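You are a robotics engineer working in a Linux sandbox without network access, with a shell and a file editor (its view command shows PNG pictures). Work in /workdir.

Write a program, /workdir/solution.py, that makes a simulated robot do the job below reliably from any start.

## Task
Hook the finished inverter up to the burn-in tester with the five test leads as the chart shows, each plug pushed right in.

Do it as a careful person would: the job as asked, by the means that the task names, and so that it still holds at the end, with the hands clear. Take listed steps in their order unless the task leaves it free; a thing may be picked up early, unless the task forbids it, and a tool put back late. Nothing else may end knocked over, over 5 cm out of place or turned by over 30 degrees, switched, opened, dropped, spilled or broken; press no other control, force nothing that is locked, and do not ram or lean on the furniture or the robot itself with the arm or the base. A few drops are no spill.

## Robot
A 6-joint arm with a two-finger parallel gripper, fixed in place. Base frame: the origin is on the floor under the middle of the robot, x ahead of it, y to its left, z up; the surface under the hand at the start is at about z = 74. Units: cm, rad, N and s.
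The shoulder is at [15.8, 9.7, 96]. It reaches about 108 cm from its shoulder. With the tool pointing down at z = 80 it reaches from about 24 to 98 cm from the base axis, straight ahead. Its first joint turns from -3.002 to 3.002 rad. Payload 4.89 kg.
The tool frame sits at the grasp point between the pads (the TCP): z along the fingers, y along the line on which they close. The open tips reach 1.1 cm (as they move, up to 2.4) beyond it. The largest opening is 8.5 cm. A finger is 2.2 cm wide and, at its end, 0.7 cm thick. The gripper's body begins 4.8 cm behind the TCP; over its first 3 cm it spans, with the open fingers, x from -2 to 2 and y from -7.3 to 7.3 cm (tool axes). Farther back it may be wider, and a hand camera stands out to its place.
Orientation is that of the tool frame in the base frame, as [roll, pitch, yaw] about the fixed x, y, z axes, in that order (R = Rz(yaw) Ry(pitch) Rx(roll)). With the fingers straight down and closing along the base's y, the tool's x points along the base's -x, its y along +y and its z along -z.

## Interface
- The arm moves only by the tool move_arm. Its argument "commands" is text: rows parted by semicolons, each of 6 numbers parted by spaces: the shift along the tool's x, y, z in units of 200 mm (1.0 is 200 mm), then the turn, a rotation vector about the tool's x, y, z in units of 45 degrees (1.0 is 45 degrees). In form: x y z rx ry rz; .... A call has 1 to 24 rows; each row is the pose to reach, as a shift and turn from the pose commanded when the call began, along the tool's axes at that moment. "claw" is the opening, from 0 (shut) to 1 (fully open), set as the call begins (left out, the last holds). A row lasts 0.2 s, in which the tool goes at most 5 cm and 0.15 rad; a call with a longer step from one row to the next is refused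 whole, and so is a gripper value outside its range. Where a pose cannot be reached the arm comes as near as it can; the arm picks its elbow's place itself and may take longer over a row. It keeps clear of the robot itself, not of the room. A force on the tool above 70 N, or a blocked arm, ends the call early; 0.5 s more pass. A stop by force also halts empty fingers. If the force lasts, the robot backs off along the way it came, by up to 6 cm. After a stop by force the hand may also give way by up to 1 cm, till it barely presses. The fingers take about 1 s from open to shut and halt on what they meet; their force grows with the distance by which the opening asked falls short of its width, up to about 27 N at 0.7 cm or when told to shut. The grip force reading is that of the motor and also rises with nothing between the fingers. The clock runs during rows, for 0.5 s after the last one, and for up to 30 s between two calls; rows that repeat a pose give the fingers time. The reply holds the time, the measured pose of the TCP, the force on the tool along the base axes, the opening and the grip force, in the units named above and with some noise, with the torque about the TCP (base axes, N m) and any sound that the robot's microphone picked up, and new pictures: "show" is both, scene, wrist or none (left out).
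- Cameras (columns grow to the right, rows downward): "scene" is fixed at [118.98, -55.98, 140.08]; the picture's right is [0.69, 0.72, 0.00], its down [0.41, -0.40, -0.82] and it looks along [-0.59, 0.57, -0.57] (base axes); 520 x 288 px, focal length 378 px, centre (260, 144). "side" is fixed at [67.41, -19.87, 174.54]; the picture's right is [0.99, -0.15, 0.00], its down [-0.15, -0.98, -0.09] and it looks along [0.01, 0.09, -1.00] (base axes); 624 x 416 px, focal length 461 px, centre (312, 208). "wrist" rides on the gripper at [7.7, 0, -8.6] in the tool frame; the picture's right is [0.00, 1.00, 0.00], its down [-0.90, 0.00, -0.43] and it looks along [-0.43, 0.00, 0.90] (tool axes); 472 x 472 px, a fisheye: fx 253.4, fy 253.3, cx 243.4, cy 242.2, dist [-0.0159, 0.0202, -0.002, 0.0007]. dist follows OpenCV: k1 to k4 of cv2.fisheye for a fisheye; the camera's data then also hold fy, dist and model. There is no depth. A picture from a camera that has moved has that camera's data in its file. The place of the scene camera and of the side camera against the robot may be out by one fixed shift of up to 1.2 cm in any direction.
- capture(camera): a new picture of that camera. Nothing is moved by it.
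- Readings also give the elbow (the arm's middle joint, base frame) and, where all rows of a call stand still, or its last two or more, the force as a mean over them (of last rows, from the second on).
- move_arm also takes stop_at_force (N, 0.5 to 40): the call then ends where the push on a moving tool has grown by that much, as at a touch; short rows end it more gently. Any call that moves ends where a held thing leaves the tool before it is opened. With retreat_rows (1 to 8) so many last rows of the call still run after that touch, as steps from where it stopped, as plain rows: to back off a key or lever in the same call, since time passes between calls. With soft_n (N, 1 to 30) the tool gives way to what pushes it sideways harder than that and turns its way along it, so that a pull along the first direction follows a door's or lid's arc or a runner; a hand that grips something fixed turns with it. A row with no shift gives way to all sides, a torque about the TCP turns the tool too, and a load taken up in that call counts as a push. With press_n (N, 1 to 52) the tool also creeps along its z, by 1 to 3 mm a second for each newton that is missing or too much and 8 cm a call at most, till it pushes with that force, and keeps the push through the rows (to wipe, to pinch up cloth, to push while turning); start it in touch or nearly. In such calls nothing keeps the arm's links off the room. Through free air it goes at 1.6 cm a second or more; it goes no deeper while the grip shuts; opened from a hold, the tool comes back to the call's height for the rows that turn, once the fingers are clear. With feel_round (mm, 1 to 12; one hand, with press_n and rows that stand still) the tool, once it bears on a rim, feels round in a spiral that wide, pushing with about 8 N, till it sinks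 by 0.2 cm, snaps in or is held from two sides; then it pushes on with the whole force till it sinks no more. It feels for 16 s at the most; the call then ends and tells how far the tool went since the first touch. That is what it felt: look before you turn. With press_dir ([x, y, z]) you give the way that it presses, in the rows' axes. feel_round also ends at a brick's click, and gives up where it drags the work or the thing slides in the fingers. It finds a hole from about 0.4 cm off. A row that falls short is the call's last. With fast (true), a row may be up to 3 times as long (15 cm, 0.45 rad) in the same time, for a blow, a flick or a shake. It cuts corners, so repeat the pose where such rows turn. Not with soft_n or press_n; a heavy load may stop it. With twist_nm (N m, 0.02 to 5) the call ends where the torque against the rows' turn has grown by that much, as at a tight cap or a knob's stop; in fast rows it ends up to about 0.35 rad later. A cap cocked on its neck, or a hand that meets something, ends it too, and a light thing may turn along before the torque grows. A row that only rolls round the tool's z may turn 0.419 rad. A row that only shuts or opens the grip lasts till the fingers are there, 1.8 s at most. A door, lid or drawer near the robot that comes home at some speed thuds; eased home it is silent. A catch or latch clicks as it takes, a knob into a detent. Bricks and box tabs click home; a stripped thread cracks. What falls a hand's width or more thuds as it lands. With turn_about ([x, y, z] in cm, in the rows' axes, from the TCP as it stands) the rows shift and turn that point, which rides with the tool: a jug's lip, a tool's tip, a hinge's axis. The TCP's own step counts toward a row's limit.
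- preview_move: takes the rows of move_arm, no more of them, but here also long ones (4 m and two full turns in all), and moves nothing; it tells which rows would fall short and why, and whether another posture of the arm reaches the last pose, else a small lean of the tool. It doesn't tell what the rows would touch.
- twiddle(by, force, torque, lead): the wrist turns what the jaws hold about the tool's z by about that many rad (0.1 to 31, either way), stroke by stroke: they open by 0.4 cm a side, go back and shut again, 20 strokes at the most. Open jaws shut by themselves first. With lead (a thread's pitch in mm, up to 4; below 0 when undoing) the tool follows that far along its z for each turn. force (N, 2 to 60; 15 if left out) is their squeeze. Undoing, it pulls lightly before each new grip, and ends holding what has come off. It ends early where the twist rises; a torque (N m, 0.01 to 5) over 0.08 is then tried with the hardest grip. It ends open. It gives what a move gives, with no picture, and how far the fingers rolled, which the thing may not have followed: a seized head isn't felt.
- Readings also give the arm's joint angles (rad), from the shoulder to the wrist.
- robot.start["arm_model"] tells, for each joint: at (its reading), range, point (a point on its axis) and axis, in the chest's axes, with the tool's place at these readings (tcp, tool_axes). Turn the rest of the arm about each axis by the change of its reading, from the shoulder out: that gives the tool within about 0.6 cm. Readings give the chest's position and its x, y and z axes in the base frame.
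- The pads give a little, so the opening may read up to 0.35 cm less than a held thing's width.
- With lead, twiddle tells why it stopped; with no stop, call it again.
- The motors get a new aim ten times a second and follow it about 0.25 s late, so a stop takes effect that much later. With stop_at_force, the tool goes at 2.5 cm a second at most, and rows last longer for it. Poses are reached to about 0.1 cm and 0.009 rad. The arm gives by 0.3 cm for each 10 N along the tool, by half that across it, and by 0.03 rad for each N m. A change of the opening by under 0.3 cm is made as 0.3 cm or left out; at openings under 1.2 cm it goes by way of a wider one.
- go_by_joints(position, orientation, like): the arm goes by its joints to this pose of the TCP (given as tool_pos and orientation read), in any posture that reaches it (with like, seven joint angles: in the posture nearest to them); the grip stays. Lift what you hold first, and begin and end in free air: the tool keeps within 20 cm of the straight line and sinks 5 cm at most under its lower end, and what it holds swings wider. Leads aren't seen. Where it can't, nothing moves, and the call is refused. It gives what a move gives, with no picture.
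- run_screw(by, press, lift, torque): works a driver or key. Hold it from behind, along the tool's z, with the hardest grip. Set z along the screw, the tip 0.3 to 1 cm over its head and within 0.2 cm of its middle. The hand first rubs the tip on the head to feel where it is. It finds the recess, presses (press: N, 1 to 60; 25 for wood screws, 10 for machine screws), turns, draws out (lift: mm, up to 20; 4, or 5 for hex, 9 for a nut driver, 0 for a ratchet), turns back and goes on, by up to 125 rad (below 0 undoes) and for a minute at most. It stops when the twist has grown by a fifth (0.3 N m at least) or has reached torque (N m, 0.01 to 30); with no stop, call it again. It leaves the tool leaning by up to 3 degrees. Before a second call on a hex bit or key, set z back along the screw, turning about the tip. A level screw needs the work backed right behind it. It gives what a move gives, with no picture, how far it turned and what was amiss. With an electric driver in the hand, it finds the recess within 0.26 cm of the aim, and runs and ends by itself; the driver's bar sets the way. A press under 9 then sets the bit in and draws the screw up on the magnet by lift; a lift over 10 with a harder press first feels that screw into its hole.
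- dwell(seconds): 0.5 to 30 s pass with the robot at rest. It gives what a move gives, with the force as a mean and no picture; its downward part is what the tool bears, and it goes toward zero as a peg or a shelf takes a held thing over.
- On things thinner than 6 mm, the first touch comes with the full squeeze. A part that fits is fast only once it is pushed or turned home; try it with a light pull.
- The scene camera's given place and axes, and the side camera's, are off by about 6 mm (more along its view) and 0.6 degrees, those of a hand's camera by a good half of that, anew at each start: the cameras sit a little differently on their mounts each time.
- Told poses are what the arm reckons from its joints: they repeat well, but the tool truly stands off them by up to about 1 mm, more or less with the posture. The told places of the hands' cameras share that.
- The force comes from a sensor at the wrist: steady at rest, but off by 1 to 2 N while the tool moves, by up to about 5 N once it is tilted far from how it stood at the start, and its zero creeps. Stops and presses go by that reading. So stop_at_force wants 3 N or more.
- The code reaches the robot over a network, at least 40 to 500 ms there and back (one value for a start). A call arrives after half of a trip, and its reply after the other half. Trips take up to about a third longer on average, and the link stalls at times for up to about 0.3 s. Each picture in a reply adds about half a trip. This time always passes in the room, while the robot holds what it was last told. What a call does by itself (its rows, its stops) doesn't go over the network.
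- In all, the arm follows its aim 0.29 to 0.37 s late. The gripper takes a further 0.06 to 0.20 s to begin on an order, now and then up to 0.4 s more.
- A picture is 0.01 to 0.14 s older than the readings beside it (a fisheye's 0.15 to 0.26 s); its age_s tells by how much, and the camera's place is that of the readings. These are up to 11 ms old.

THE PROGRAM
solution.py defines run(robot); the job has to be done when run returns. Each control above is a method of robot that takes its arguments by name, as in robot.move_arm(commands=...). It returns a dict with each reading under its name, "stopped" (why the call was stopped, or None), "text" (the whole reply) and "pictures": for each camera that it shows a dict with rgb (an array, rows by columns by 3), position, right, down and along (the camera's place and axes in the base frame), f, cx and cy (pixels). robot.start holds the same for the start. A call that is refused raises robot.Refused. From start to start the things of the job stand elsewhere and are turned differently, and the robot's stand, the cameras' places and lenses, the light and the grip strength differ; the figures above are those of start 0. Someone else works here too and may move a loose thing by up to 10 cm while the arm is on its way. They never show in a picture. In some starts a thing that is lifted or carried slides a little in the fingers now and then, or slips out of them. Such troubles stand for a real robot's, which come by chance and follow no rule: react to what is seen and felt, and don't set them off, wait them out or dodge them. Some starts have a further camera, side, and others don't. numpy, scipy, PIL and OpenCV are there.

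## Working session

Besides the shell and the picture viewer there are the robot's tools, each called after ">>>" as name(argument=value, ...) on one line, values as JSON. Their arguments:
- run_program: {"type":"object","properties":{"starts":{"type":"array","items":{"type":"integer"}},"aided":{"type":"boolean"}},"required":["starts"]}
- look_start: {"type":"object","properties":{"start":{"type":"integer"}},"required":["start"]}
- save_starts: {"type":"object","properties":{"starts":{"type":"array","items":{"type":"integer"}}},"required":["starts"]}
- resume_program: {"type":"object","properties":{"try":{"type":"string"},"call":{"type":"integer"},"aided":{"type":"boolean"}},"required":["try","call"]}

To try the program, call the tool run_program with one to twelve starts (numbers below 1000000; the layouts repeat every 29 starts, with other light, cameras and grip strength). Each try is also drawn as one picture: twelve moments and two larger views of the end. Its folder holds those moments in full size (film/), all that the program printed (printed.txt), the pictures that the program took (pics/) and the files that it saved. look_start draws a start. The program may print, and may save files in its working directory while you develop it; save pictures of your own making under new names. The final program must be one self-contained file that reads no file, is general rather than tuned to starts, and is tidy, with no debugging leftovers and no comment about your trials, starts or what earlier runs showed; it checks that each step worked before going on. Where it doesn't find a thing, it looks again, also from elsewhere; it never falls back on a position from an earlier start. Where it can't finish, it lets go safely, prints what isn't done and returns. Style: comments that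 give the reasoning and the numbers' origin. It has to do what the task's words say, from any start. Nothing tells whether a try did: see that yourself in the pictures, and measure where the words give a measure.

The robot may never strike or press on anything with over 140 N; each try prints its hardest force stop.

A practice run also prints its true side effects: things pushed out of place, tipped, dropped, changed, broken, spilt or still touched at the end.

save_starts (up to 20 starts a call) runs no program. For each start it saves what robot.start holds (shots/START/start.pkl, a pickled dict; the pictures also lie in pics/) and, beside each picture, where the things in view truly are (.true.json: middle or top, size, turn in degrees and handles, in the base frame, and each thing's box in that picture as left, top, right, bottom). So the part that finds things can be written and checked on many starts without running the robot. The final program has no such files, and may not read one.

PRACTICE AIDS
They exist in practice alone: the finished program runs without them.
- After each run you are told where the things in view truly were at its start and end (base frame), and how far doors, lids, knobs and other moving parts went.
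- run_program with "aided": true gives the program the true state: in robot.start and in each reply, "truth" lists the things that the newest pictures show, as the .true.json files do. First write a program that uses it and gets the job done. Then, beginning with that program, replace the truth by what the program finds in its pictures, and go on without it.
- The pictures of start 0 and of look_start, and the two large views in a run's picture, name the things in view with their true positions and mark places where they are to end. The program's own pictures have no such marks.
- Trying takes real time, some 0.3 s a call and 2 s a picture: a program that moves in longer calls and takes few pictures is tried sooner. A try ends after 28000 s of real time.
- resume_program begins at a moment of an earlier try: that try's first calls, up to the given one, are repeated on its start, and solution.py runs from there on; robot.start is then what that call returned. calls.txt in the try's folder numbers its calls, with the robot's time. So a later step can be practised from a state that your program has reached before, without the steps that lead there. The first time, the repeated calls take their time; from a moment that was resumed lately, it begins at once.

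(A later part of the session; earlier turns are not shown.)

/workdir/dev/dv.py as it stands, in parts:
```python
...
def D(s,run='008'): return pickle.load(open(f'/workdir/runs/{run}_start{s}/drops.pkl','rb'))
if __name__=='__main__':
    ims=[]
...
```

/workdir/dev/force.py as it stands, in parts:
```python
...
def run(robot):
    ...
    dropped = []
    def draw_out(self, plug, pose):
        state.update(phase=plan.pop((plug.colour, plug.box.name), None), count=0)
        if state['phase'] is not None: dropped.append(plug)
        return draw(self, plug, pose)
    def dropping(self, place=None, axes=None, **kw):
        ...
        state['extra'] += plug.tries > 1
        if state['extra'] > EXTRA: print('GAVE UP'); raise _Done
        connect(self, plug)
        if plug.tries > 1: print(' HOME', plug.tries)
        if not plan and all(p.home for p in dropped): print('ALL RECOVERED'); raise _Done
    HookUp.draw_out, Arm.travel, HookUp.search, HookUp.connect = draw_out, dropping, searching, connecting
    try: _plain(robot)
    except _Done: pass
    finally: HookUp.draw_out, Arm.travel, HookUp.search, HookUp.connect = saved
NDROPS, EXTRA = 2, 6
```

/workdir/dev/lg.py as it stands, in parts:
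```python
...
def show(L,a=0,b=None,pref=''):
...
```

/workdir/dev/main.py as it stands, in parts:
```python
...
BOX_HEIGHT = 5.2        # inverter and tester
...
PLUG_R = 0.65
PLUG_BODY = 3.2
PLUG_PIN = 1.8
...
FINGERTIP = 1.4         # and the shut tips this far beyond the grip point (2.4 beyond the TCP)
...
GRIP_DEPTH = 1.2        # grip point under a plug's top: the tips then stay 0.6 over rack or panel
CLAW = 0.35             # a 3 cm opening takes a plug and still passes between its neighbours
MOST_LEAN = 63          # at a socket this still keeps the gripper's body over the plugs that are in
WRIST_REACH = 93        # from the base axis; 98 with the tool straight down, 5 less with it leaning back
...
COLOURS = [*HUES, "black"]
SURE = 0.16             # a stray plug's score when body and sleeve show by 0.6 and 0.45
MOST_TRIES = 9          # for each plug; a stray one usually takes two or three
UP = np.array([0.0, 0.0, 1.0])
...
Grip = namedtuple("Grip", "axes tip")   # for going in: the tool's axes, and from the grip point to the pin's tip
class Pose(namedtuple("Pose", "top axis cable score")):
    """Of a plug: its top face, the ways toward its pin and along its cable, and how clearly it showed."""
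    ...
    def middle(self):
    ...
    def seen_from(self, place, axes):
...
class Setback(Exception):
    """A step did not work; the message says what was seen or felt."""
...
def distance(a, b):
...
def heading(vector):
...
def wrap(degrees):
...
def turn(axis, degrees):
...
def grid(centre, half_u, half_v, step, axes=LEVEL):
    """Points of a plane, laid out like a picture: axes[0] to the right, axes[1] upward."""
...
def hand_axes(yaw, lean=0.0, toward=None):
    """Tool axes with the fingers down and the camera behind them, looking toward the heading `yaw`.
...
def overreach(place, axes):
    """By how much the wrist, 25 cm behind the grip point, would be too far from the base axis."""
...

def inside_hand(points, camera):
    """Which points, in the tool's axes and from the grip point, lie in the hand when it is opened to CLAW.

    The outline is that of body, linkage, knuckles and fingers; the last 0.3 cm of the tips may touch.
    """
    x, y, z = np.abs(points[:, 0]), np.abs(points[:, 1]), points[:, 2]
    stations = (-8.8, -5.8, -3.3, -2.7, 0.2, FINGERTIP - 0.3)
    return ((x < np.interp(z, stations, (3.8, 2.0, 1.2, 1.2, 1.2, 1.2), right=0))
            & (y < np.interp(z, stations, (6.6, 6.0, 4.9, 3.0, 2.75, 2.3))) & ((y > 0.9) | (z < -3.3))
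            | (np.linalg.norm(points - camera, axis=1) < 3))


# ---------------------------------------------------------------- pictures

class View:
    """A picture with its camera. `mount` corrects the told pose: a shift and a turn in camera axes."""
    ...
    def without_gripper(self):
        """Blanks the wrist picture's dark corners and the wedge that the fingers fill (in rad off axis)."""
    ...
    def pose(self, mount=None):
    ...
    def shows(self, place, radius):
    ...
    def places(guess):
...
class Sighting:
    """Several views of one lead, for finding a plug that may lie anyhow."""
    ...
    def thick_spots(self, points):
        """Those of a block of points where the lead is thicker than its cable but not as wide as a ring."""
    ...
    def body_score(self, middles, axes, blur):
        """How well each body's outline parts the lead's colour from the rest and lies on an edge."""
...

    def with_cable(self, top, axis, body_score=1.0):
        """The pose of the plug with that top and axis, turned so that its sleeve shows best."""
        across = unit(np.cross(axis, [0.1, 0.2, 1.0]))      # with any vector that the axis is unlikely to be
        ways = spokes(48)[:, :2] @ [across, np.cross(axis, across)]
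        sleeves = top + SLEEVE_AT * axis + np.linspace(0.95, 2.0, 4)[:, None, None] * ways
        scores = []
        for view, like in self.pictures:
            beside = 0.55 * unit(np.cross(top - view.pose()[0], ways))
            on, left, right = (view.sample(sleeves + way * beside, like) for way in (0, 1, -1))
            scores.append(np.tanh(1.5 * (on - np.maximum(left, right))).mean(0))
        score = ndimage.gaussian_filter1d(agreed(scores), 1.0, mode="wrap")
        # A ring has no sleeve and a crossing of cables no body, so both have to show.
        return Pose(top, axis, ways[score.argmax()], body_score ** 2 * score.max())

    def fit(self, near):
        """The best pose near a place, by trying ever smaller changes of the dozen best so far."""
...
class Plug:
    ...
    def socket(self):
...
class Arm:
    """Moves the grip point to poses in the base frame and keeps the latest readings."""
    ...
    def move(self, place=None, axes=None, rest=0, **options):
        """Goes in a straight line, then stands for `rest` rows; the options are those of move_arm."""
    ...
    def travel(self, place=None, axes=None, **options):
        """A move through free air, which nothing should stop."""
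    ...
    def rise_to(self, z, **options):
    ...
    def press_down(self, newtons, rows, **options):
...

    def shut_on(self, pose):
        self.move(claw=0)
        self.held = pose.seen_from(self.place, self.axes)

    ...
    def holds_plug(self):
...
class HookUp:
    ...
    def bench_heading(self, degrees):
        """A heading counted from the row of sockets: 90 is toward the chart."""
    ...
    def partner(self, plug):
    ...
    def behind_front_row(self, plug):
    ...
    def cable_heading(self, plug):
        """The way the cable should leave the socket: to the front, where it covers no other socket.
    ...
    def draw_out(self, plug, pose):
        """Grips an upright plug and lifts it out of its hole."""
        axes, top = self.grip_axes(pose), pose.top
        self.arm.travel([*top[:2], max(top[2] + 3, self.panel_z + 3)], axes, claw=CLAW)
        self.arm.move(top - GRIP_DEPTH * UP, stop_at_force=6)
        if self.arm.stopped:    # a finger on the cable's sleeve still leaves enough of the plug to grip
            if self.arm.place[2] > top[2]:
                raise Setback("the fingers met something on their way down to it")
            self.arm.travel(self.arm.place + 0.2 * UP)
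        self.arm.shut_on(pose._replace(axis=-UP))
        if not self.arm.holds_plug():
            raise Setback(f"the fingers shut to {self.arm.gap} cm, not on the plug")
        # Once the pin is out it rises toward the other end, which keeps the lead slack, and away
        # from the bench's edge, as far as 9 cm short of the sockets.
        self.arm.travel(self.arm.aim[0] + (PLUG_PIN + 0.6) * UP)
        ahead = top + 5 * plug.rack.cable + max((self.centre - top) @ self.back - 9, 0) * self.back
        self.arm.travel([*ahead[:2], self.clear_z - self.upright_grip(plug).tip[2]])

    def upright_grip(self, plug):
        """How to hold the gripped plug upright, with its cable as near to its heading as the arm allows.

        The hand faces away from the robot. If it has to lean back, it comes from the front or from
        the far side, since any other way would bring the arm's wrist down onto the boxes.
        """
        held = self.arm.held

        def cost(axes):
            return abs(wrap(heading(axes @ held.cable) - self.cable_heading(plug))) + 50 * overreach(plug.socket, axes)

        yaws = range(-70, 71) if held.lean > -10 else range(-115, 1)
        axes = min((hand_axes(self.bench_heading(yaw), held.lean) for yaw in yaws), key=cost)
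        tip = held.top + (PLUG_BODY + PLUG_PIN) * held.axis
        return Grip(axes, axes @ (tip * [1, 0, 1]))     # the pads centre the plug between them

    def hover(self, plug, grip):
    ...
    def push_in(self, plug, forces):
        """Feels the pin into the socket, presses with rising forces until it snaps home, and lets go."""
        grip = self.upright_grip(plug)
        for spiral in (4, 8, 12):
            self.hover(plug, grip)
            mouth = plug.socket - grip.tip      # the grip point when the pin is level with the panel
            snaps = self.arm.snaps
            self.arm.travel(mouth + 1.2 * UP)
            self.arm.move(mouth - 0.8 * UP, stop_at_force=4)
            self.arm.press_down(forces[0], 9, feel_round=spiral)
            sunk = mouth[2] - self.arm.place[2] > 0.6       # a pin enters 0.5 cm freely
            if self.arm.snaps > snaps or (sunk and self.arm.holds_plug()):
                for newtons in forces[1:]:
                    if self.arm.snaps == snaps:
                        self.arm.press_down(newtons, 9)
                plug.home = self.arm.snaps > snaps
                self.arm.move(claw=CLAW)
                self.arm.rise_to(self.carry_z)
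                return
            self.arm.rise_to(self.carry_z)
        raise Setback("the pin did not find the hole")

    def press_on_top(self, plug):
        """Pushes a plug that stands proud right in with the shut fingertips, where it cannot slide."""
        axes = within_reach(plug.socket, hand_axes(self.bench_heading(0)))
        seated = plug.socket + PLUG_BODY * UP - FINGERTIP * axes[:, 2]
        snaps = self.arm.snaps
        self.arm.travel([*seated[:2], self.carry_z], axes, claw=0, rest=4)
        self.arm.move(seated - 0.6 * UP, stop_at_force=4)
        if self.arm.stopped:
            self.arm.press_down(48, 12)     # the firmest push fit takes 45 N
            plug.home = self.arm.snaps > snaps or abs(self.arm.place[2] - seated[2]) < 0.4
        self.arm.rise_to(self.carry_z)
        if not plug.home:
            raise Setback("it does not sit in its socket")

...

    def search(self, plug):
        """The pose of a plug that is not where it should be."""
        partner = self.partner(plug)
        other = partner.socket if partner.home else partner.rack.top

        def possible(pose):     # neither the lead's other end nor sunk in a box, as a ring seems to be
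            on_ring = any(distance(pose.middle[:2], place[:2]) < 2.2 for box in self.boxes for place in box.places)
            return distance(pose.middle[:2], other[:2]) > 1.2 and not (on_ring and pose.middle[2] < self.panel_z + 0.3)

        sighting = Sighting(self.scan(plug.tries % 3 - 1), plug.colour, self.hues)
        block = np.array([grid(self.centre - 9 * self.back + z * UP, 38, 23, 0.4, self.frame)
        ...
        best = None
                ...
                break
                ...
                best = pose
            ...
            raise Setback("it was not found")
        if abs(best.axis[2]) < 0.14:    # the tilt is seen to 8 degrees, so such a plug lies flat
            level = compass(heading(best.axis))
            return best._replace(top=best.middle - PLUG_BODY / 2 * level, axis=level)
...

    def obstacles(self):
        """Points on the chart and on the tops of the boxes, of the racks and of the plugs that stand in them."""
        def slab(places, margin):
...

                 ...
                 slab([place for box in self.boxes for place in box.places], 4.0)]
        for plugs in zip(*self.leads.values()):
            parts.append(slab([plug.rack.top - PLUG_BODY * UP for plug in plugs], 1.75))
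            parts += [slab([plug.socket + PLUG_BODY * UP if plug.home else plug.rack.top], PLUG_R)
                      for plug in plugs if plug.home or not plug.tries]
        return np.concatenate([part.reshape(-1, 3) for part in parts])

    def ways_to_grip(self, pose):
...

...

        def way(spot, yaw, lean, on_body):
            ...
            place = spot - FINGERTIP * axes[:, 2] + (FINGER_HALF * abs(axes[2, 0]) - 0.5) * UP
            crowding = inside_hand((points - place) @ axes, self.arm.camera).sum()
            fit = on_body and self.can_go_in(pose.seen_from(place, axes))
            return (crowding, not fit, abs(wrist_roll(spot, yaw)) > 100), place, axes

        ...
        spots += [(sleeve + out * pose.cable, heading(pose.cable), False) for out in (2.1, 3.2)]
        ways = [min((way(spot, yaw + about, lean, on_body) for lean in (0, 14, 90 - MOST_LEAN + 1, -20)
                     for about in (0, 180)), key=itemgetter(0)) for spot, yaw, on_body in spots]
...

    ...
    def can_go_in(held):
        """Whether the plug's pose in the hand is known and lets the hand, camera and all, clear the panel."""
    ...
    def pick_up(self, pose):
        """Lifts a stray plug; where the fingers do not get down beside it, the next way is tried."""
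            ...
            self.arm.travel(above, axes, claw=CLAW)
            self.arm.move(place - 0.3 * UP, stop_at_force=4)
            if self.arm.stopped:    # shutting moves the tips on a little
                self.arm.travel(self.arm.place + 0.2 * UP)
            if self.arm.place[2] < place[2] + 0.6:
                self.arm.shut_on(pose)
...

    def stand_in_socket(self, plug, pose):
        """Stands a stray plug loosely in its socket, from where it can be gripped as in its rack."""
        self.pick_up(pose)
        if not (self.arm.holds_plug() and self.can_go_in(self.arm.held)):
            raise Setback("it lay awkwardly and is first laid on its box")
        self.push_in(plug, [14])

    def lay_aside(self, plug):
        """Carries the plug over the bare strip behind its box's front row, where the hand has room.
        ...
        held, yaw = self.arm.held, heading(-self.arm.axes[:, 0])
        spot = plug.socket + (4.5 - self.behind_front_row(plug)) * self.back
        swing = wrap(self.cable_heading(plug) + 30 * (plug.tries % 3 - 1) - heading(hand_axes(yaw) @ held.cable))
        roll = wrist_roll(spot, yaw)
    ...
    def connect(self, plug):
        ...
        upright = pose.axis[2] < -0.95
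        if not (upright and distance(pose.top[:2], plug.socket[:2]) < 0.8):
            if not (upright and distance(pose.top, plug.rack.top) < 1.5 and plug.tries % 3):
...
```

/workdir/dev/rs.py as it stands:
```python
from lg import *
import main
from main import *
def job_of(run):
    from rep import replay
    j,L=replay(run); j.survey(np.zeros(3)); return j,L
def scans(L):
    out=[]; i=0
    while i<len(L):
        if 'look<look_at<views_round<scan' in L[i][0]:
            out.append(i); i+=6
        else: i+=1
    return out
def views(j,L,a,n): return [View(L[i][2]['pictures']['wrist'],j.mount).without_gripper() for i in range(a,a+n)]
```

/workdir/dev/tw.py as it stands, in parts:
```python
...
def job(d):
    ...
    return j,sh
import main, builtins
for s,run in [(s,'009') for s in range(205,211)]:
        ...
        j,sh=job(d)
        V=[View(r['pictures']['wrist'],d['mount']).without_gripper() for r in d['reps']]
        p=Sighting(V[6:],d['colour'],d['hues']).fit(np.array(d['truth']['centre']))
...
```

View /workdir/view/a.png

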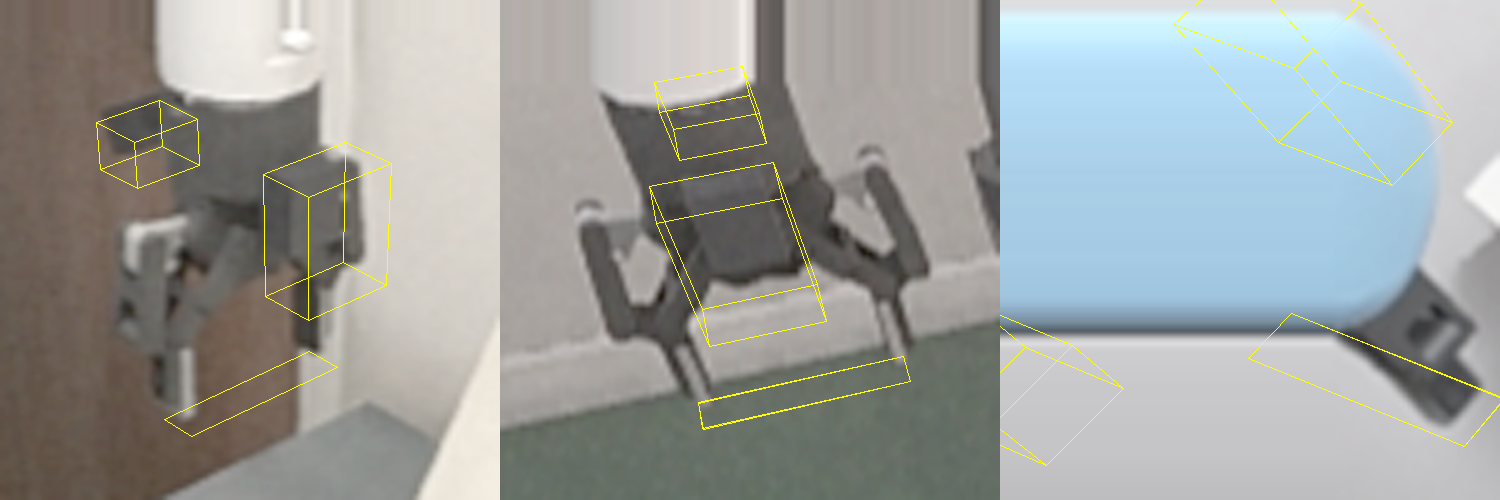

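```bash
cd /workdir/dev; cp main.py main_v3.py; cat > ed.py <<'EOF'
class Ed:
    def __init__(self, f='main.py'): self.f=f; self.s=open(f).read()
    def rep(self, a, b):
        assert self.s.count(a) == 1, (self.s.count(a), a)
        self.s = self.s.replace(a, b)
    def between(self, a, b, new):
        assert self.s.count(a) == 1, (self.s.count(a), a)
        i = self.s.index(a); j = self.s.index(b, i)
        self.s = self.s[:i] + new + self.s[j:]
    def save(self): open('main.py','w').write(self.s)
EOF
cat > edit.py <<'EOF'
from ed import Ed
e=Ed('main_v3.py'); rep, between = e.rep, e.between
between('def inside_hand', '# ---------------------------------------------------------------- pictures', '''def crowding(points, place, axes):
    """How many of the points lie in the hand at that pose, opened to CLAW; the tips' last 0.3 cm may touch.

    The outline is that of body, linkage, knuckles and fingers; a bar across the body holds the camera.
    """
    x, y, z = ((points - place) @ axes).T
    stations = (-8.8, -5.8, -3.3, -2.7, 0.2, FINGERTIP - 0.3)
    gripper = ((np.abs(x) < np.interp(z, stations, (3.8, 2.0, 1.2, 1.2, 1.2, 1.2), right=0))
               & (np.abs(y) < np.interp(z, stations, (6.6, 6.0, 4.9, 3.0, 2.75, 2.3))))
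    between_fingers = (np.abs(y) < 0.9) & (z > -3.3)
    bar = (-6.7 < x) & (x < 9.3) & (np.abs(y) < 2.3) & (z < -9.3)
    return int(np.sum(gripper & ~between_fingers | bar))


''')
rep('''            crowding = inside_hand((points - place) @ axes, self.arm.camera).sum()
''', '')
rep("return (crowding, not fit,", "return (crowding(points, place, axes), not fit,")
rep("for lean in (0, 14, 90 - MOST_LEAN + 1, -20)", "for lean in (0, 15, 28, -20)")
rep("MOST_LEAN = 63          # at a socket this still keeps the gripper's body over the plugs that are in",
    "MOST_LEAN = 66          # at a socket this still keeps the gripper's body over the plugs that are in")
rep("SURE = 0.16             # a stray plug's score when body and sleeve show by 0.6 and 0.45",
    "SURE = 0.2              # a stray plug's score when body and sleeve show by 0.6 and 0.4")
rep('''        # A ring has no sleeve and a crossing of cables no body, so both have to show.
        return Pose(top, axis, ways[score.argmax()], body_score ** 2 * score.max())
''', '''        # A crossing of cables has no body and a shadow no sleeve, but a sleeve may lie on a ring.
        return Pose(top, axis, ways[score.argmax()], body_score ** 2 * (0.25 + 0.75 * score.max()))
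''')
rep("def with_cable(self, top, axis, body_score=1.0):", "def with_cable(self, top, axis, body_score):")
rep('''    def shut_on(self, pose):''', '''    def lower_to(self, place):
        """Lowers the open hand; it ends 0.25 cm short of any touch, as shutting moves the tips on."""
        self.move(place - 0.25 * UP, stop_at_force=4)
        self.travel(self.place + 0.25 * UP)

    def shut_on(self, pose):''')
between('''        self.arm.move(top - GRIP_DEPTH * UP, stop_at_force=6)''', '''        self.arm.shut_on(pose._replace''', '''        self.arm.lower_to(top - GRIP_DEPTH * UP)
        if self.arm.place[2] > top[2] + 0.2:    # a finger on the cable's sleeve still leaves enough to grip
            raise Setback("the fingers met something on their way down to it")
''')
rep('''            self.arm.move(place - 0.3 * UP, stop_at_force=4)
            if self.arm.stopped:    # shutting moves the tips on a little
                self.arm.travel(self.arm.place + 0.2 * UP)
''', '''            self.arm.lower_to(place - 0.2 * UP)
''')
rep('''        held = self.arm.held

        def cost(axes):
            return abs(wrap(heading(axes @ held.cable) - self.cable_heading(plug))) + 50 * overreach(plug.socket, axes)

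        yaws = range(-70, 71) if held.lean > -10 else range(-115, 1)
        axes = min((hand_axes(self.bench_heading(yaw), held.lean) for yaw in yaws), key=cost)
        tip = held.top + (PLUG_BODY + PLUG_PIN) * held.axis
        return Grip(axes, axes @ (tip * [1, 0, 1]))     # the pads centre the plug between them
''', '''        held, obstacles = self.arm.held, self.obstacles()
        tip = (held.top + (PLUG_BODY + PLUG_PIN) * held.axis) * [1, 0, 1]       # the pads centre the plug

        def cost(axes):     # in degrees that the cable is off
            place = plug.socket - 1.4 * UP - axes @ tip
            return (abs(wrap(heading(axes @ held.cable) - self.cable_heading(plug)))
                    + 50 * overreach(place, axes) + 10 * crowding(obstacles, place, axes))

        yaws = range(-70, 71, 5) if held.lean > -10 else range(-115, 1, 5)
        axes = min((hand_axes(self.bench_heading(yaw), held.lean) for yaw in yaws), key=cost)
        return Grip(axes, axes @ tip)
''')
rep("self.arm.travel([*ahead[:2], self.clear_z - self.upright_grip(plug).tip[2]])", "self.arm.rise_to(self.carry_z, over=ahead)")
rep("self.arm.rise_to(self.carry_z, over=ahead)", "self.arm.travel([*ahead[:2], self.carry_z])")
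between('''            self.arm.travel(mouth + 1.2 * UP)''', '''                plug.home = self.arm.snaps > snaps
''', '''            self.arm.move(mouth - 0.8 * UP, stop_at_force=4)
            if self.arm.place[2] > mouth[2] + 0.8:
                raise Setback("it has slid in the fingers")
            self.arm.press_down(14, 9, feel_round=spiral)       # too little to wedge a slanting pin
            depth = mouth[2] - self.arm.place[2]
            if depth > PLUG_PIN + 0.6 or not self.arm.holds_plug():
                raise Setback("it gave way in the fingers")
            if self.arm.stopped and depth > 0.25:       # a pin enters 0.5 cm freely
                for newtons in forces:
                    if self.arm.snaps == snaps:
                        self.arm.press_down(newtons, 9)
''')
between('''    def stand_in_socket(self''', '''    def lay_aside''', '')
between('''        if not (upright and distance(pose.top[:2], plug.socket[:2]) < 0.8):''', '''        if not plug.home:
            self.press_on_top''', '''        if upright and distance(pose.top, plug.rack.top) < 1.5 and plug.tries % 3:
            self.draw_out(plug, pose)
            self.push_in(plug, [30, 40])
        elif not (upright and distance(pose.top[:2], plug.socket[:2]) < 0.8):
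            self.pick_up(pose)
            self.push_in(plug, [])      # held from the side, it would turn under a firm push
''')
rep('''        grip = self.upright_grip(plug)
''', '''        if not (self.arm.holds_plug() and self.can_go_in(self.arm.held)):
            raise Setback("it is held awkwardly and is first laid on its box")
        grip = self.upright_grip(plug)
''')
rep('''        partner = self.partner(plug)
        other = partner.socket if partner.home else partner.rack.top

        def possible(pose):     # neither the lead's other end nor sunk in a box, as a ring seems to be
            on_ring = any(distance(pose.middle[:2], place[:2]) < 2.2 for box in self.boxes for place in box.places)
            return distance(pose.middle[:2], other[:2]) > 1.2 and not (on_ring and pose.middle[2] < self.panel_z + 0.3)
''', '''        def possible(pose):     # neither another plug nor sunk in a box, as a ring seems to be
            on_ring = any(distance(pose.middle[:2], place[:2]) < 2.2 for box in self.boxes for place in box.places)
            return (all(distance(pose.middle[:2], top[:2]) > 1.2 for top in self.standing_tops())
                    and not (on_ring and pose.middle[2] < self.panel_z + 0.3))
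''')
rep('''        if abs(best.axis[2]) < 0.14:    # the tilt is seen to 8 degrees, so such a plug lies flat
''', '''        if -0.14 < best.axis[2] < 0.22:     # the tilt is seen to some 10 degrees, so such a plug lies flat
''')
rep('''        for plugs in zip(*self.leads.values()):
            parts.append(slab([plug.rack.top - PLUG_BODY * UP for plug in plugs], 1.75))
            parts += [slab([plug.socket + PLUG_BODY * UP if plug.home else plug.rack.top], PLUG_R)
                      for plug in plugs if plug.home or not plug.tries]
''', '''        parts += [slab([plug.rack.top - PLUG_BODY * UP for plug in side], 1.75) for side in zip(*self.leads.values())]
        parts += [slab([top], PLUG_R) for top in self.standing_tops()]
''')
rep('''    def search(self, plug):''', '''    def standing_tops(self):
        """The tops of the plugs that are in, and of those that still wait in their racks."""
        return [plug.socket + PLUG_BODY * UP if plug.home else plug.rack.top
                for ends in self.leads.values() for plug in ends if plug.home or not plug.tries]

    def search(self, plug):''')
rep('''        spot = plug.socket + (4.5 - self.behind_front_row(plug)) * self.back
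''', '''        inward = math.copysign(2.7, (plug.box.places.mean(0) - plug.socket) @ self.along)     # between two sockets
        spot = plug.socket + [inward, 4.7 - self.behind_front_row(plug), 0] @ self.frame
''')
e.save()
EOF
python edit.py && python -c "import main" && wc -l main.py; cat > tl3.py <<'EOF'
from main import *
from dv import D
from multiprocessing import Pool
np.set_printoptions(precision=2,suppress=True,linewidth=200)
order=['green','blue','brown','black','red']
src=open('tw.py').read(); exec(src[src.index('def job'):src.index('import main, builtins')])
def one(a):
    s,k=a; d=D(s,'009')[k]; j,sh=job(d); T=np.array(d['truth']['centre'])
    V=[View(r['pictures']['wrist'],d['mount']).without_gripper() for r in d['reps']]
    S=Sighting(V[:6],d['colour'],d['hues'])
    block = np.array([grid(j.centre - 9 * j.back + z * UP, 38, 23, 0.4, j.frame) for z in np.arange(-BOX_HEIGHT - 0.8, PLUG_BODY, 0.4)])
    def possible(pose):
        on_ring = any(distance(pose.middle[:2], place[:2]) < 2.2 for box in j.boxes for place in box.places)
        return all(distance(pose.middle[:2], t[:2]) > 1.2 for t in j.standing_tops()+[np.array(d['fixed'])]) and not (on_ring and pose.middle[2] < j.panel_z + 0.3)
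    g=[p for p in map(S.fit,S.thick_spots(block)[:30]) if possible(p)]
    t=max([p.score for p in g if distance(p.middle,T)<2],default=0); f=sorted([p.score for p in g if distance(p.middle,T)>3])[::-1][:2]
    return '%d %s true %.2f close %.2f false %s'%(s,d['colour'],t,Sighting(V[6:],d['colour'],d['hues']).fit(T).score,np.array(f))
if __name__=='__main__':
    R=Pool(4).map(one,[(s,k) for s in range(205,211) for k in range(5)])
    for i in range(0,30,2): print(R[i].ljust(60),R[i+1])
EOF
nproc; python tl3.py
```

```text
1133 main.py
2
205 green true 0.26 close 0.30 false [0.08 0.05]             205 blue true 0.37 close 0.52 false [0.04]
205 brown true 0.13 close 0.23 false [0.17 0.02]             205 black true 0.42 close 0.43 false [0.21 0.17]
205 red true 0.25 close 0.41 false [0.1  0.08]               206 green true 0.47 close 0.56 false [0.02 0.01]
206 blue true 0.49 close 0.52 false []                       206 brown true 0.23 close 0.31 false [0.02]
206 black true 0.64 close 0.51 false [0.26 0.2 ]             206 red true 0.30 close 0.45 false [0.14 0.07]
207 green true 0.24 close 0.22 false [0.02 0.01]             207 blue true 0.28 close 0.49 false [0.04]
207 brown true 0.19 close 0.25 false [0.07 0.03]             207 black true 0.56 close 0.49 false [0.23 0.21]
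207 red true 0.22 close 0.40 false [0.12 0.12]               208 green true 0.25 close 0.25 false [0.03 0.01]
208 blue true 0.39 close 0.54 false [0.11 0.1 ]              208 brown true 0.26 close 0.24 false [0.03 0.03]
208 black true 0.55 close 0.50 false [0.24 0.19]             208 red true 0.20 close 0.44 false [0.1  0.07]
209 green true 0.15 close 0.35 false [0.06 0.01]             209 blue true 0.30 close 0.50 false [0.18 0.1 ]
209 brown true 0.26 close 0.28 false [0.03 0.01]             209 black true 0.00 close 0.26 false [0.24 0.18]
209 red true 0.15 close 0.15 false [0.11 0.09]               210 green true 0.23 close 0.23 false [0.07 0.05]
210 blue true 0.29 close 0.44 false []                       210 brown true 0.55 close 0.54 false [0.04 0.04]
210 black true 0.13 close 0.21 false [0.2  0.14]             210 red true 0.29 close 0.44 false [0.09 0.06]
```

```bash
cd /workdir/dev; cat > tl4.py <<'EOF'
from tl3 import *
from lg import bgr,mont
ims=[]
for s in range(205,211):
    d=D(s,'009')[3]; j,sh=job(d); T=np.array(d['truth']['centre'])
    V=[View(r['pictures']['wrist'],d['mount']).without_gripper() for r in d['reps']]
    S=Sighting(V[:6],d['colour'],d['hues'])
    block = np.array([grid(j.centre - 9 * j.back + z * UP, 38, 23, 0.4, j.frame) for z in np.arange(-BOX_HEIGHT - 0.8, PLUG_BODY, 0.4)])
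    def possible(pose):
        on_ring = any(distance(pose.middle[:2], place[:2]) < 2.2 for box in j.boxes for place in box.places)
        return all(distance(pose.middle[:2], t[:2]) > 1.2 for t in j.standing_tops()+[np.array(d['fixed'])]) and not (on_ring and pose.middle[2] < j.panel_z + 0.3)
    g=[p for p in map(S.fit,S.thick_spots(block)[:30]) if possible(p)]
    for p in sorted([p for p in g if distance(p.middle,T)>3],key=lambda p:-p.score)[:2]+[S.fit(T)]:
        b=S.body_score(p.middle[None],p.axis[None],0.08)[0]
        n=sum(v.shows(p.middle,1) for v in V[:6])
        print(s,p.middle-sh,p.axis,'score %.2f body %.2f sleeve %.2f n %d'%(p.score,b,(p.score/b**2-.25)/.75,n))
EOF
python tl4.py
```

```text
205 [60.91 13.25 72.03] [ 0.01  1.   -0.1 ] score 0.21 body 0.79 sleeve 0.11 n 2
205 [88.02 -1.22 77.  ] [ 0.92  0.14 -0.36] score 0.17 body 0.67 sleeve 0.18 n 5
205 [47.34 -3.82 76.71] [-0.5  -0.82  0.28] score 0.42 body 0.66 sleeve 0.95 n 3
206 [48.92 -1.48 76.18] [-0.99  0.   -0.11] score 0.26 body 0.68 sleeve 0.41 n 3
206 [90.05  3.71 79.74] [ 0.64 -0.26 -0.72] score 0.20 body 0.73 sleeve 0.17 n 4
206 [ 45.11 -10.37  76.85] [-0.13 -0.99  0.04] score 0.64 body 0.84 sleeve 0.89 n 4
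207 [47.77 -1.22 78.27] [-0.59 -0.13 -0.8 ] score 0.23 body 0.64 sleeve 0.39 n 3
207 [48.75 -1.38 78.02] [-0.99  0.02 -0.17] score 0.21 body 0.63 sleeve 0.35 n 3
207 [45.43 -9.96 76.78] [-0.15 -0.99 -0.03] score 0.56 body 0.78 sleeve 0.91 n 4
208 [ 87.44 -13.17  75.27] [ 0.26 -0.93 -0.25] score 0.24 body 0.65 sleeve 0.42 n 5
208 [86.96 -8.87 75.87] [ 0.1  -0.96 -0.27] score 0.19 body 0.65 sleeve 0.25 n 5
208 [48.37 -5.96 76.82] [-0.55 -0.83 -0.09] score 0.54 body 0.77 sleeve 0.88 n 4
209 [89.96  3.41 80.14] [ 0.62 -0.25 -0.75] score 0.24 body 0.75 sleeve 0.25 n 4
209 [50.01 -1.54 77.18] [0.56 0.1  0.82] score 0.18 body 0.65 sleeve 0.24 n 4
209 [85.05  2.82 80.37] [ 0.42 -0.55  0.72] score 0.29 body 0.65 sleeve 0.59 n 3
210 [46.74 -1.87 76.5 ] [ 0.97 -0.02  0.24] score 0.20 body 0.60 sleeve 0.41 n 3
210 [51.05 -8.27 75.55] [-0.   -0.53 -0.85] score 0.14 body 0.49 sleeve 0.45 n 4
210 [50.37  0.09 79.73] [ 0.95  0.3  -0.07] score 0.26 body 0.65 sleeve 0.50 n 3
```

```bash
cd /workdir/dev; python - <<'EOF'
from rs import *
j,L=job_of('014_start215')
for a in (225,257,276):
    V=views(j,L,a,6); s=Sighting(V,'red',j.hues)
    p=s.fit(np.array([81.0,4.5,79.8])); b=s.body_score(p.middle[None],p.axis[None],0.08)[0]; print(p.middle,p.axis,'%.2f body %.2f'%(p.score,b))
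    for i in range(a+6,a+26,4):
        if i+3<len(L) and 'close_up' in L[i][0]:
            W=views(j,L,i,4); n=sum(v.shows(np.array([81,4.5,79.8]),2) for v in W)
            s=Sighting(W,'red',j.hues); p=s.fit(np.array([81.0,4.5,79.8])); b=s.body_score(p.middle[None],p.axis[None],0.08)[0]
            if n>1: print('  close',n,p.middle,p.axis,'%.2f body %.2f'%(p.score,b))
EOF
```

```text
[80.71  4.38 80.33] [ 0.56  0.82 -0.11] 0.12 body 0.61Traceback (most recent call last):
  File "<stdin>", line 8, in <module>
  File "/workdir/dev/rs.py", line 14, in views
    def views(j,L,a,n): return [View(L[i][2]['pictures']['wrist'],j.mount).without_gripper() for i in range(a,a+n)]
                                     ~~~~~~~~~~~~~~~~~~~^^^^^^^^^
KeyError: 'wrist'
```

```bash
cd /workdir/dev; python - <<'EOF'
from ed import Ed
e=Ed(); e.rep("(0.25 + 0.75 * score.max())","(0.2 + 0.8 * score.max())"); e.rep("SURE = 0.2              #","SURE = 0.18             #"); e.save()
s=open('force.py').read()
s=s.replace("""    def draw_out(self, plug, pose):
        state.update(phase=plan.pop((plug.colour, plug.box.name), None), count=0)
        if state['phase'] is not None: dropped.append(plug)
""","""    slides = set(list(plan)[:NSLIDES]); shut = Arm.shut_on
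    def shutting(self, pose):
        if not state.pop('slide', False): return shut(self, pose)
        p0, R0 = self.place, self.axes
        a, d = rng.uniform(5, 18) * rng.choice([-1, 1]), rng.uniform(0.1, 1.2)
        if np.hypot(*p0[:2]) > 90: a = -abs(a) * np.sign((R0 @ turn([0, 1, 0], 1))[2, 2] - R0[2, 2]) * -1
        travel(self, p0 + d * UP, R0 @ turn([0, 1, 0], a)); self.move(claw=0)
        self.held = pose.seen_from(p0, R0); print('FORCED SLIDE %.1f cm %d deg' % (d, a))
    Arm.shut_on = shutting
    def draw_out(self, plug, pose):
        state.update(phase=plan.pop((plug.colour, plug.box.name), None), count=0)
        if state['phase'] is not None:
            dropped.append(plug)
            if (plug.colour, plug.box.name) in slides: state.update(phase=None, slide=True)
""").replace("NDROPS, EXTRA = 2, 6","NDROPS, NSLIDES, EXTRA = 3, 2, 7").replace("HookUp.connect = saved","HookUp.connect = saved; Arm.shut_on = shut")
open('force.py','w').write(s)
EOF
cat main.py force.py spy.py > ../solution.py; sed -n '/def draw_out/,/def views_round/p' main.py
```

```text
    def draw_out(self, plug, pose):
        """Grips an upright plug and lifts it out of its hole."""
        axes, top = self.grip_axes(pose), pose.top
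        self.arm.travel([*top[:2], max(top[2] + 3, self.panel_z + 3)], axes, claw=CLAW)
        self.arm.lower_to(top - GRIP_DEPTH * UP)
        if self.arm.place[2] > top[2] + 0.2:    # a finger on the cable's sleeve still leaves enough to grip
            raise Setback("the fingers met something on their way down to it")
        self.arm.shut_on(pose._replace(axis=-UP))
        if not self.arm.holds_plug():
            raise Setback(f"the fingers shut to {self.arm.gap} cm, not on the plug")
        # Once the pin is out it rises toward the other end, which keeps the lead slack, and away
        # from the bench's edge, as far as 9 cm short of the sockets.
        self.arm.travel(self.arm.aim[0] + (PLUG_PIN + 0.6) * UP)
        ahead = top + 5 * plug.rack.cable + max((self.centre - top) @ self.back - 9, 0) * self.back
        self.arm.travel([*ahead[:2], self.carry_z])

    def upright_grip(self, plug):
        """How to hold the gripped plug upright, with its cable as near to its heading as the arm allows.

        The hand faces away from the robot. If it has to lean back, it comes from the front or from
        the far side, since any other way would bring the arm's wrist down onto the boxes.
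        """
        held, obstacles = self.arm.held, self.obstacles()
        tip = (held.top + (PLUG_BODY + PLUG_PIN) * held.axis) * [1, 0, 1]       # the pads centre the plug

        def cost(axes):     # in degrees that the cable is off
            place = plug.socket - 1.4 * UP - axes @ tip
            return (abs(wrap(heading(axes @ held.cable) - self.cable_heading(plug)))
                    + 50 * overreach(place, axes) + 10 * crowding(obstacles, place, axes))

        yaws = range(-70, 71, 5) if held.lean > -10 else range(-115, 1, 5)
        axes = min((hand_axes(self.bench_heading(yaw), held.lean) for yaw in yaws), key=cost)
        return Grip(axes, axes @ tip)

    def hover(self, plug, grip):
        """Brings the pin over its socket, wherever the box stands by now."""
        for _ in range(4):
            expected = plug.socket
            view = self.look(np.r_[expected[:2], self.clear_z] - grip.tip, grip.axes)
            if not self.arm.holds_plug():
                raise Setback("it slipped out of the fingers")
            if self.arm.held.lean <= -10:       # the fingers hide the rings; the search has just seen them
                return
            seen = plug.box.follow(view)
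            if (plug.index in seen or len(seen) >= 3) and distance(plug.socket, expected) < 1.0:
                return
            if len(seen) < 3:       # from higher up the whole box shows
                plug.box.follow(self.look(self.arm.aim[0] + 6 * UP))
        raise Setback("its socket was not found")

    def push_in(self, plug, forces):
        """Feels the pin into the socket, presses with rising forces until it snaps home, and lets go."""
        if not (self.arm.holds_plug() and self.can_go_in(self.arm.held)):
            raise Setback("it is held awkwardly and is first laid on its box")
        grip = self.upright_grip(plug)
        for spiral in (4, 8, 12):
            self.hover(plug, grip)
            mouth = plug.socket - grip.tip      # the grip point when the pin is level with the panel
            snaps = self.arm.snaps
            self.arm.move(mouth - 0.8 * UP, stop_at_force=4)
            if self.arm.place[2] > mouth[2] + 0.8:
                raise Setback("it has slid in the fingers")
            self.arm.press_down(14, 9, feel_round=spiral)       # too little to wedge a slanting pin
            depth = mouth[2] - self.arm.place[2]
            if depth > PLUG_PIN + 0.6 or not self.arm.holds_plug():
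                raise Setback("it gave way in the fingers")
            if self.arm.stopped and depth > 0.25:       # a pin enters 0.5 cm freely
                for newtons in forces:
                    if self.arm.snaps == snaps:
                        self.arm.press_down(newtons, 9)
                plug.home = self.arm.snaps > snaps
                self.arm.move(claw=CLAW)
                self.arm.rise_to(self.carry_z)
                return
            self.arm.rise_to(self.carry_z)
        raise Setback("the pin did not find the hole")

    def press_on_top(self, plug):
        """Pushes a plug that stands proud right in with the shut fingertips, where it cannot slide."""
        axes = within_reach(plug.socket, hand_axes(self.bench_heading(0)))
        seated = plug.socket + PLUG_BODY * UP - FINGERTIP * axes[:, 2]
        snaps = self.arm.snaps
        self.arm.travel([*seated[:2], self.carry_z], axes, claw=0, rest=4)
        self.arm.move(seated - 0.6 * UP, stop_at_force=4)
        if self.arm.stopped:
            self.arm.press_down(48, 12)     # the firmest push fit takes 45 N
            plug.home = self.arm.snaps > snaps or abs(self.arm.place[2] - seated[2]) < 0.4
        self.arm.rise_to(self.carry_z)
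        if not plug.home:
            raise Setback("it does not sit in its socket")

    # ------------------------------------------------------------ a stray plug

    def views_round(self, place, offsets, span):
```

```bash
cd /workdir/dev; python - <<'EOF'
from ed import Ed
e=Ed(); e.rep("self.arm.shut_on(pose._replace(axis=-UP))","self.arm.shut_on(pose._replace(axis=-UP, score=1.0))     # its hole holds it upright")
e.rep("self.arm.move(mouth - 0.8 * UP, stop_at_force=4)","self.arm.move(mouth - 0.8 * UP, stop_at_force=5)"); e.save()
EOF
cat main.py force.py spy.py > ../solution.py
```

```text
(no output)
```

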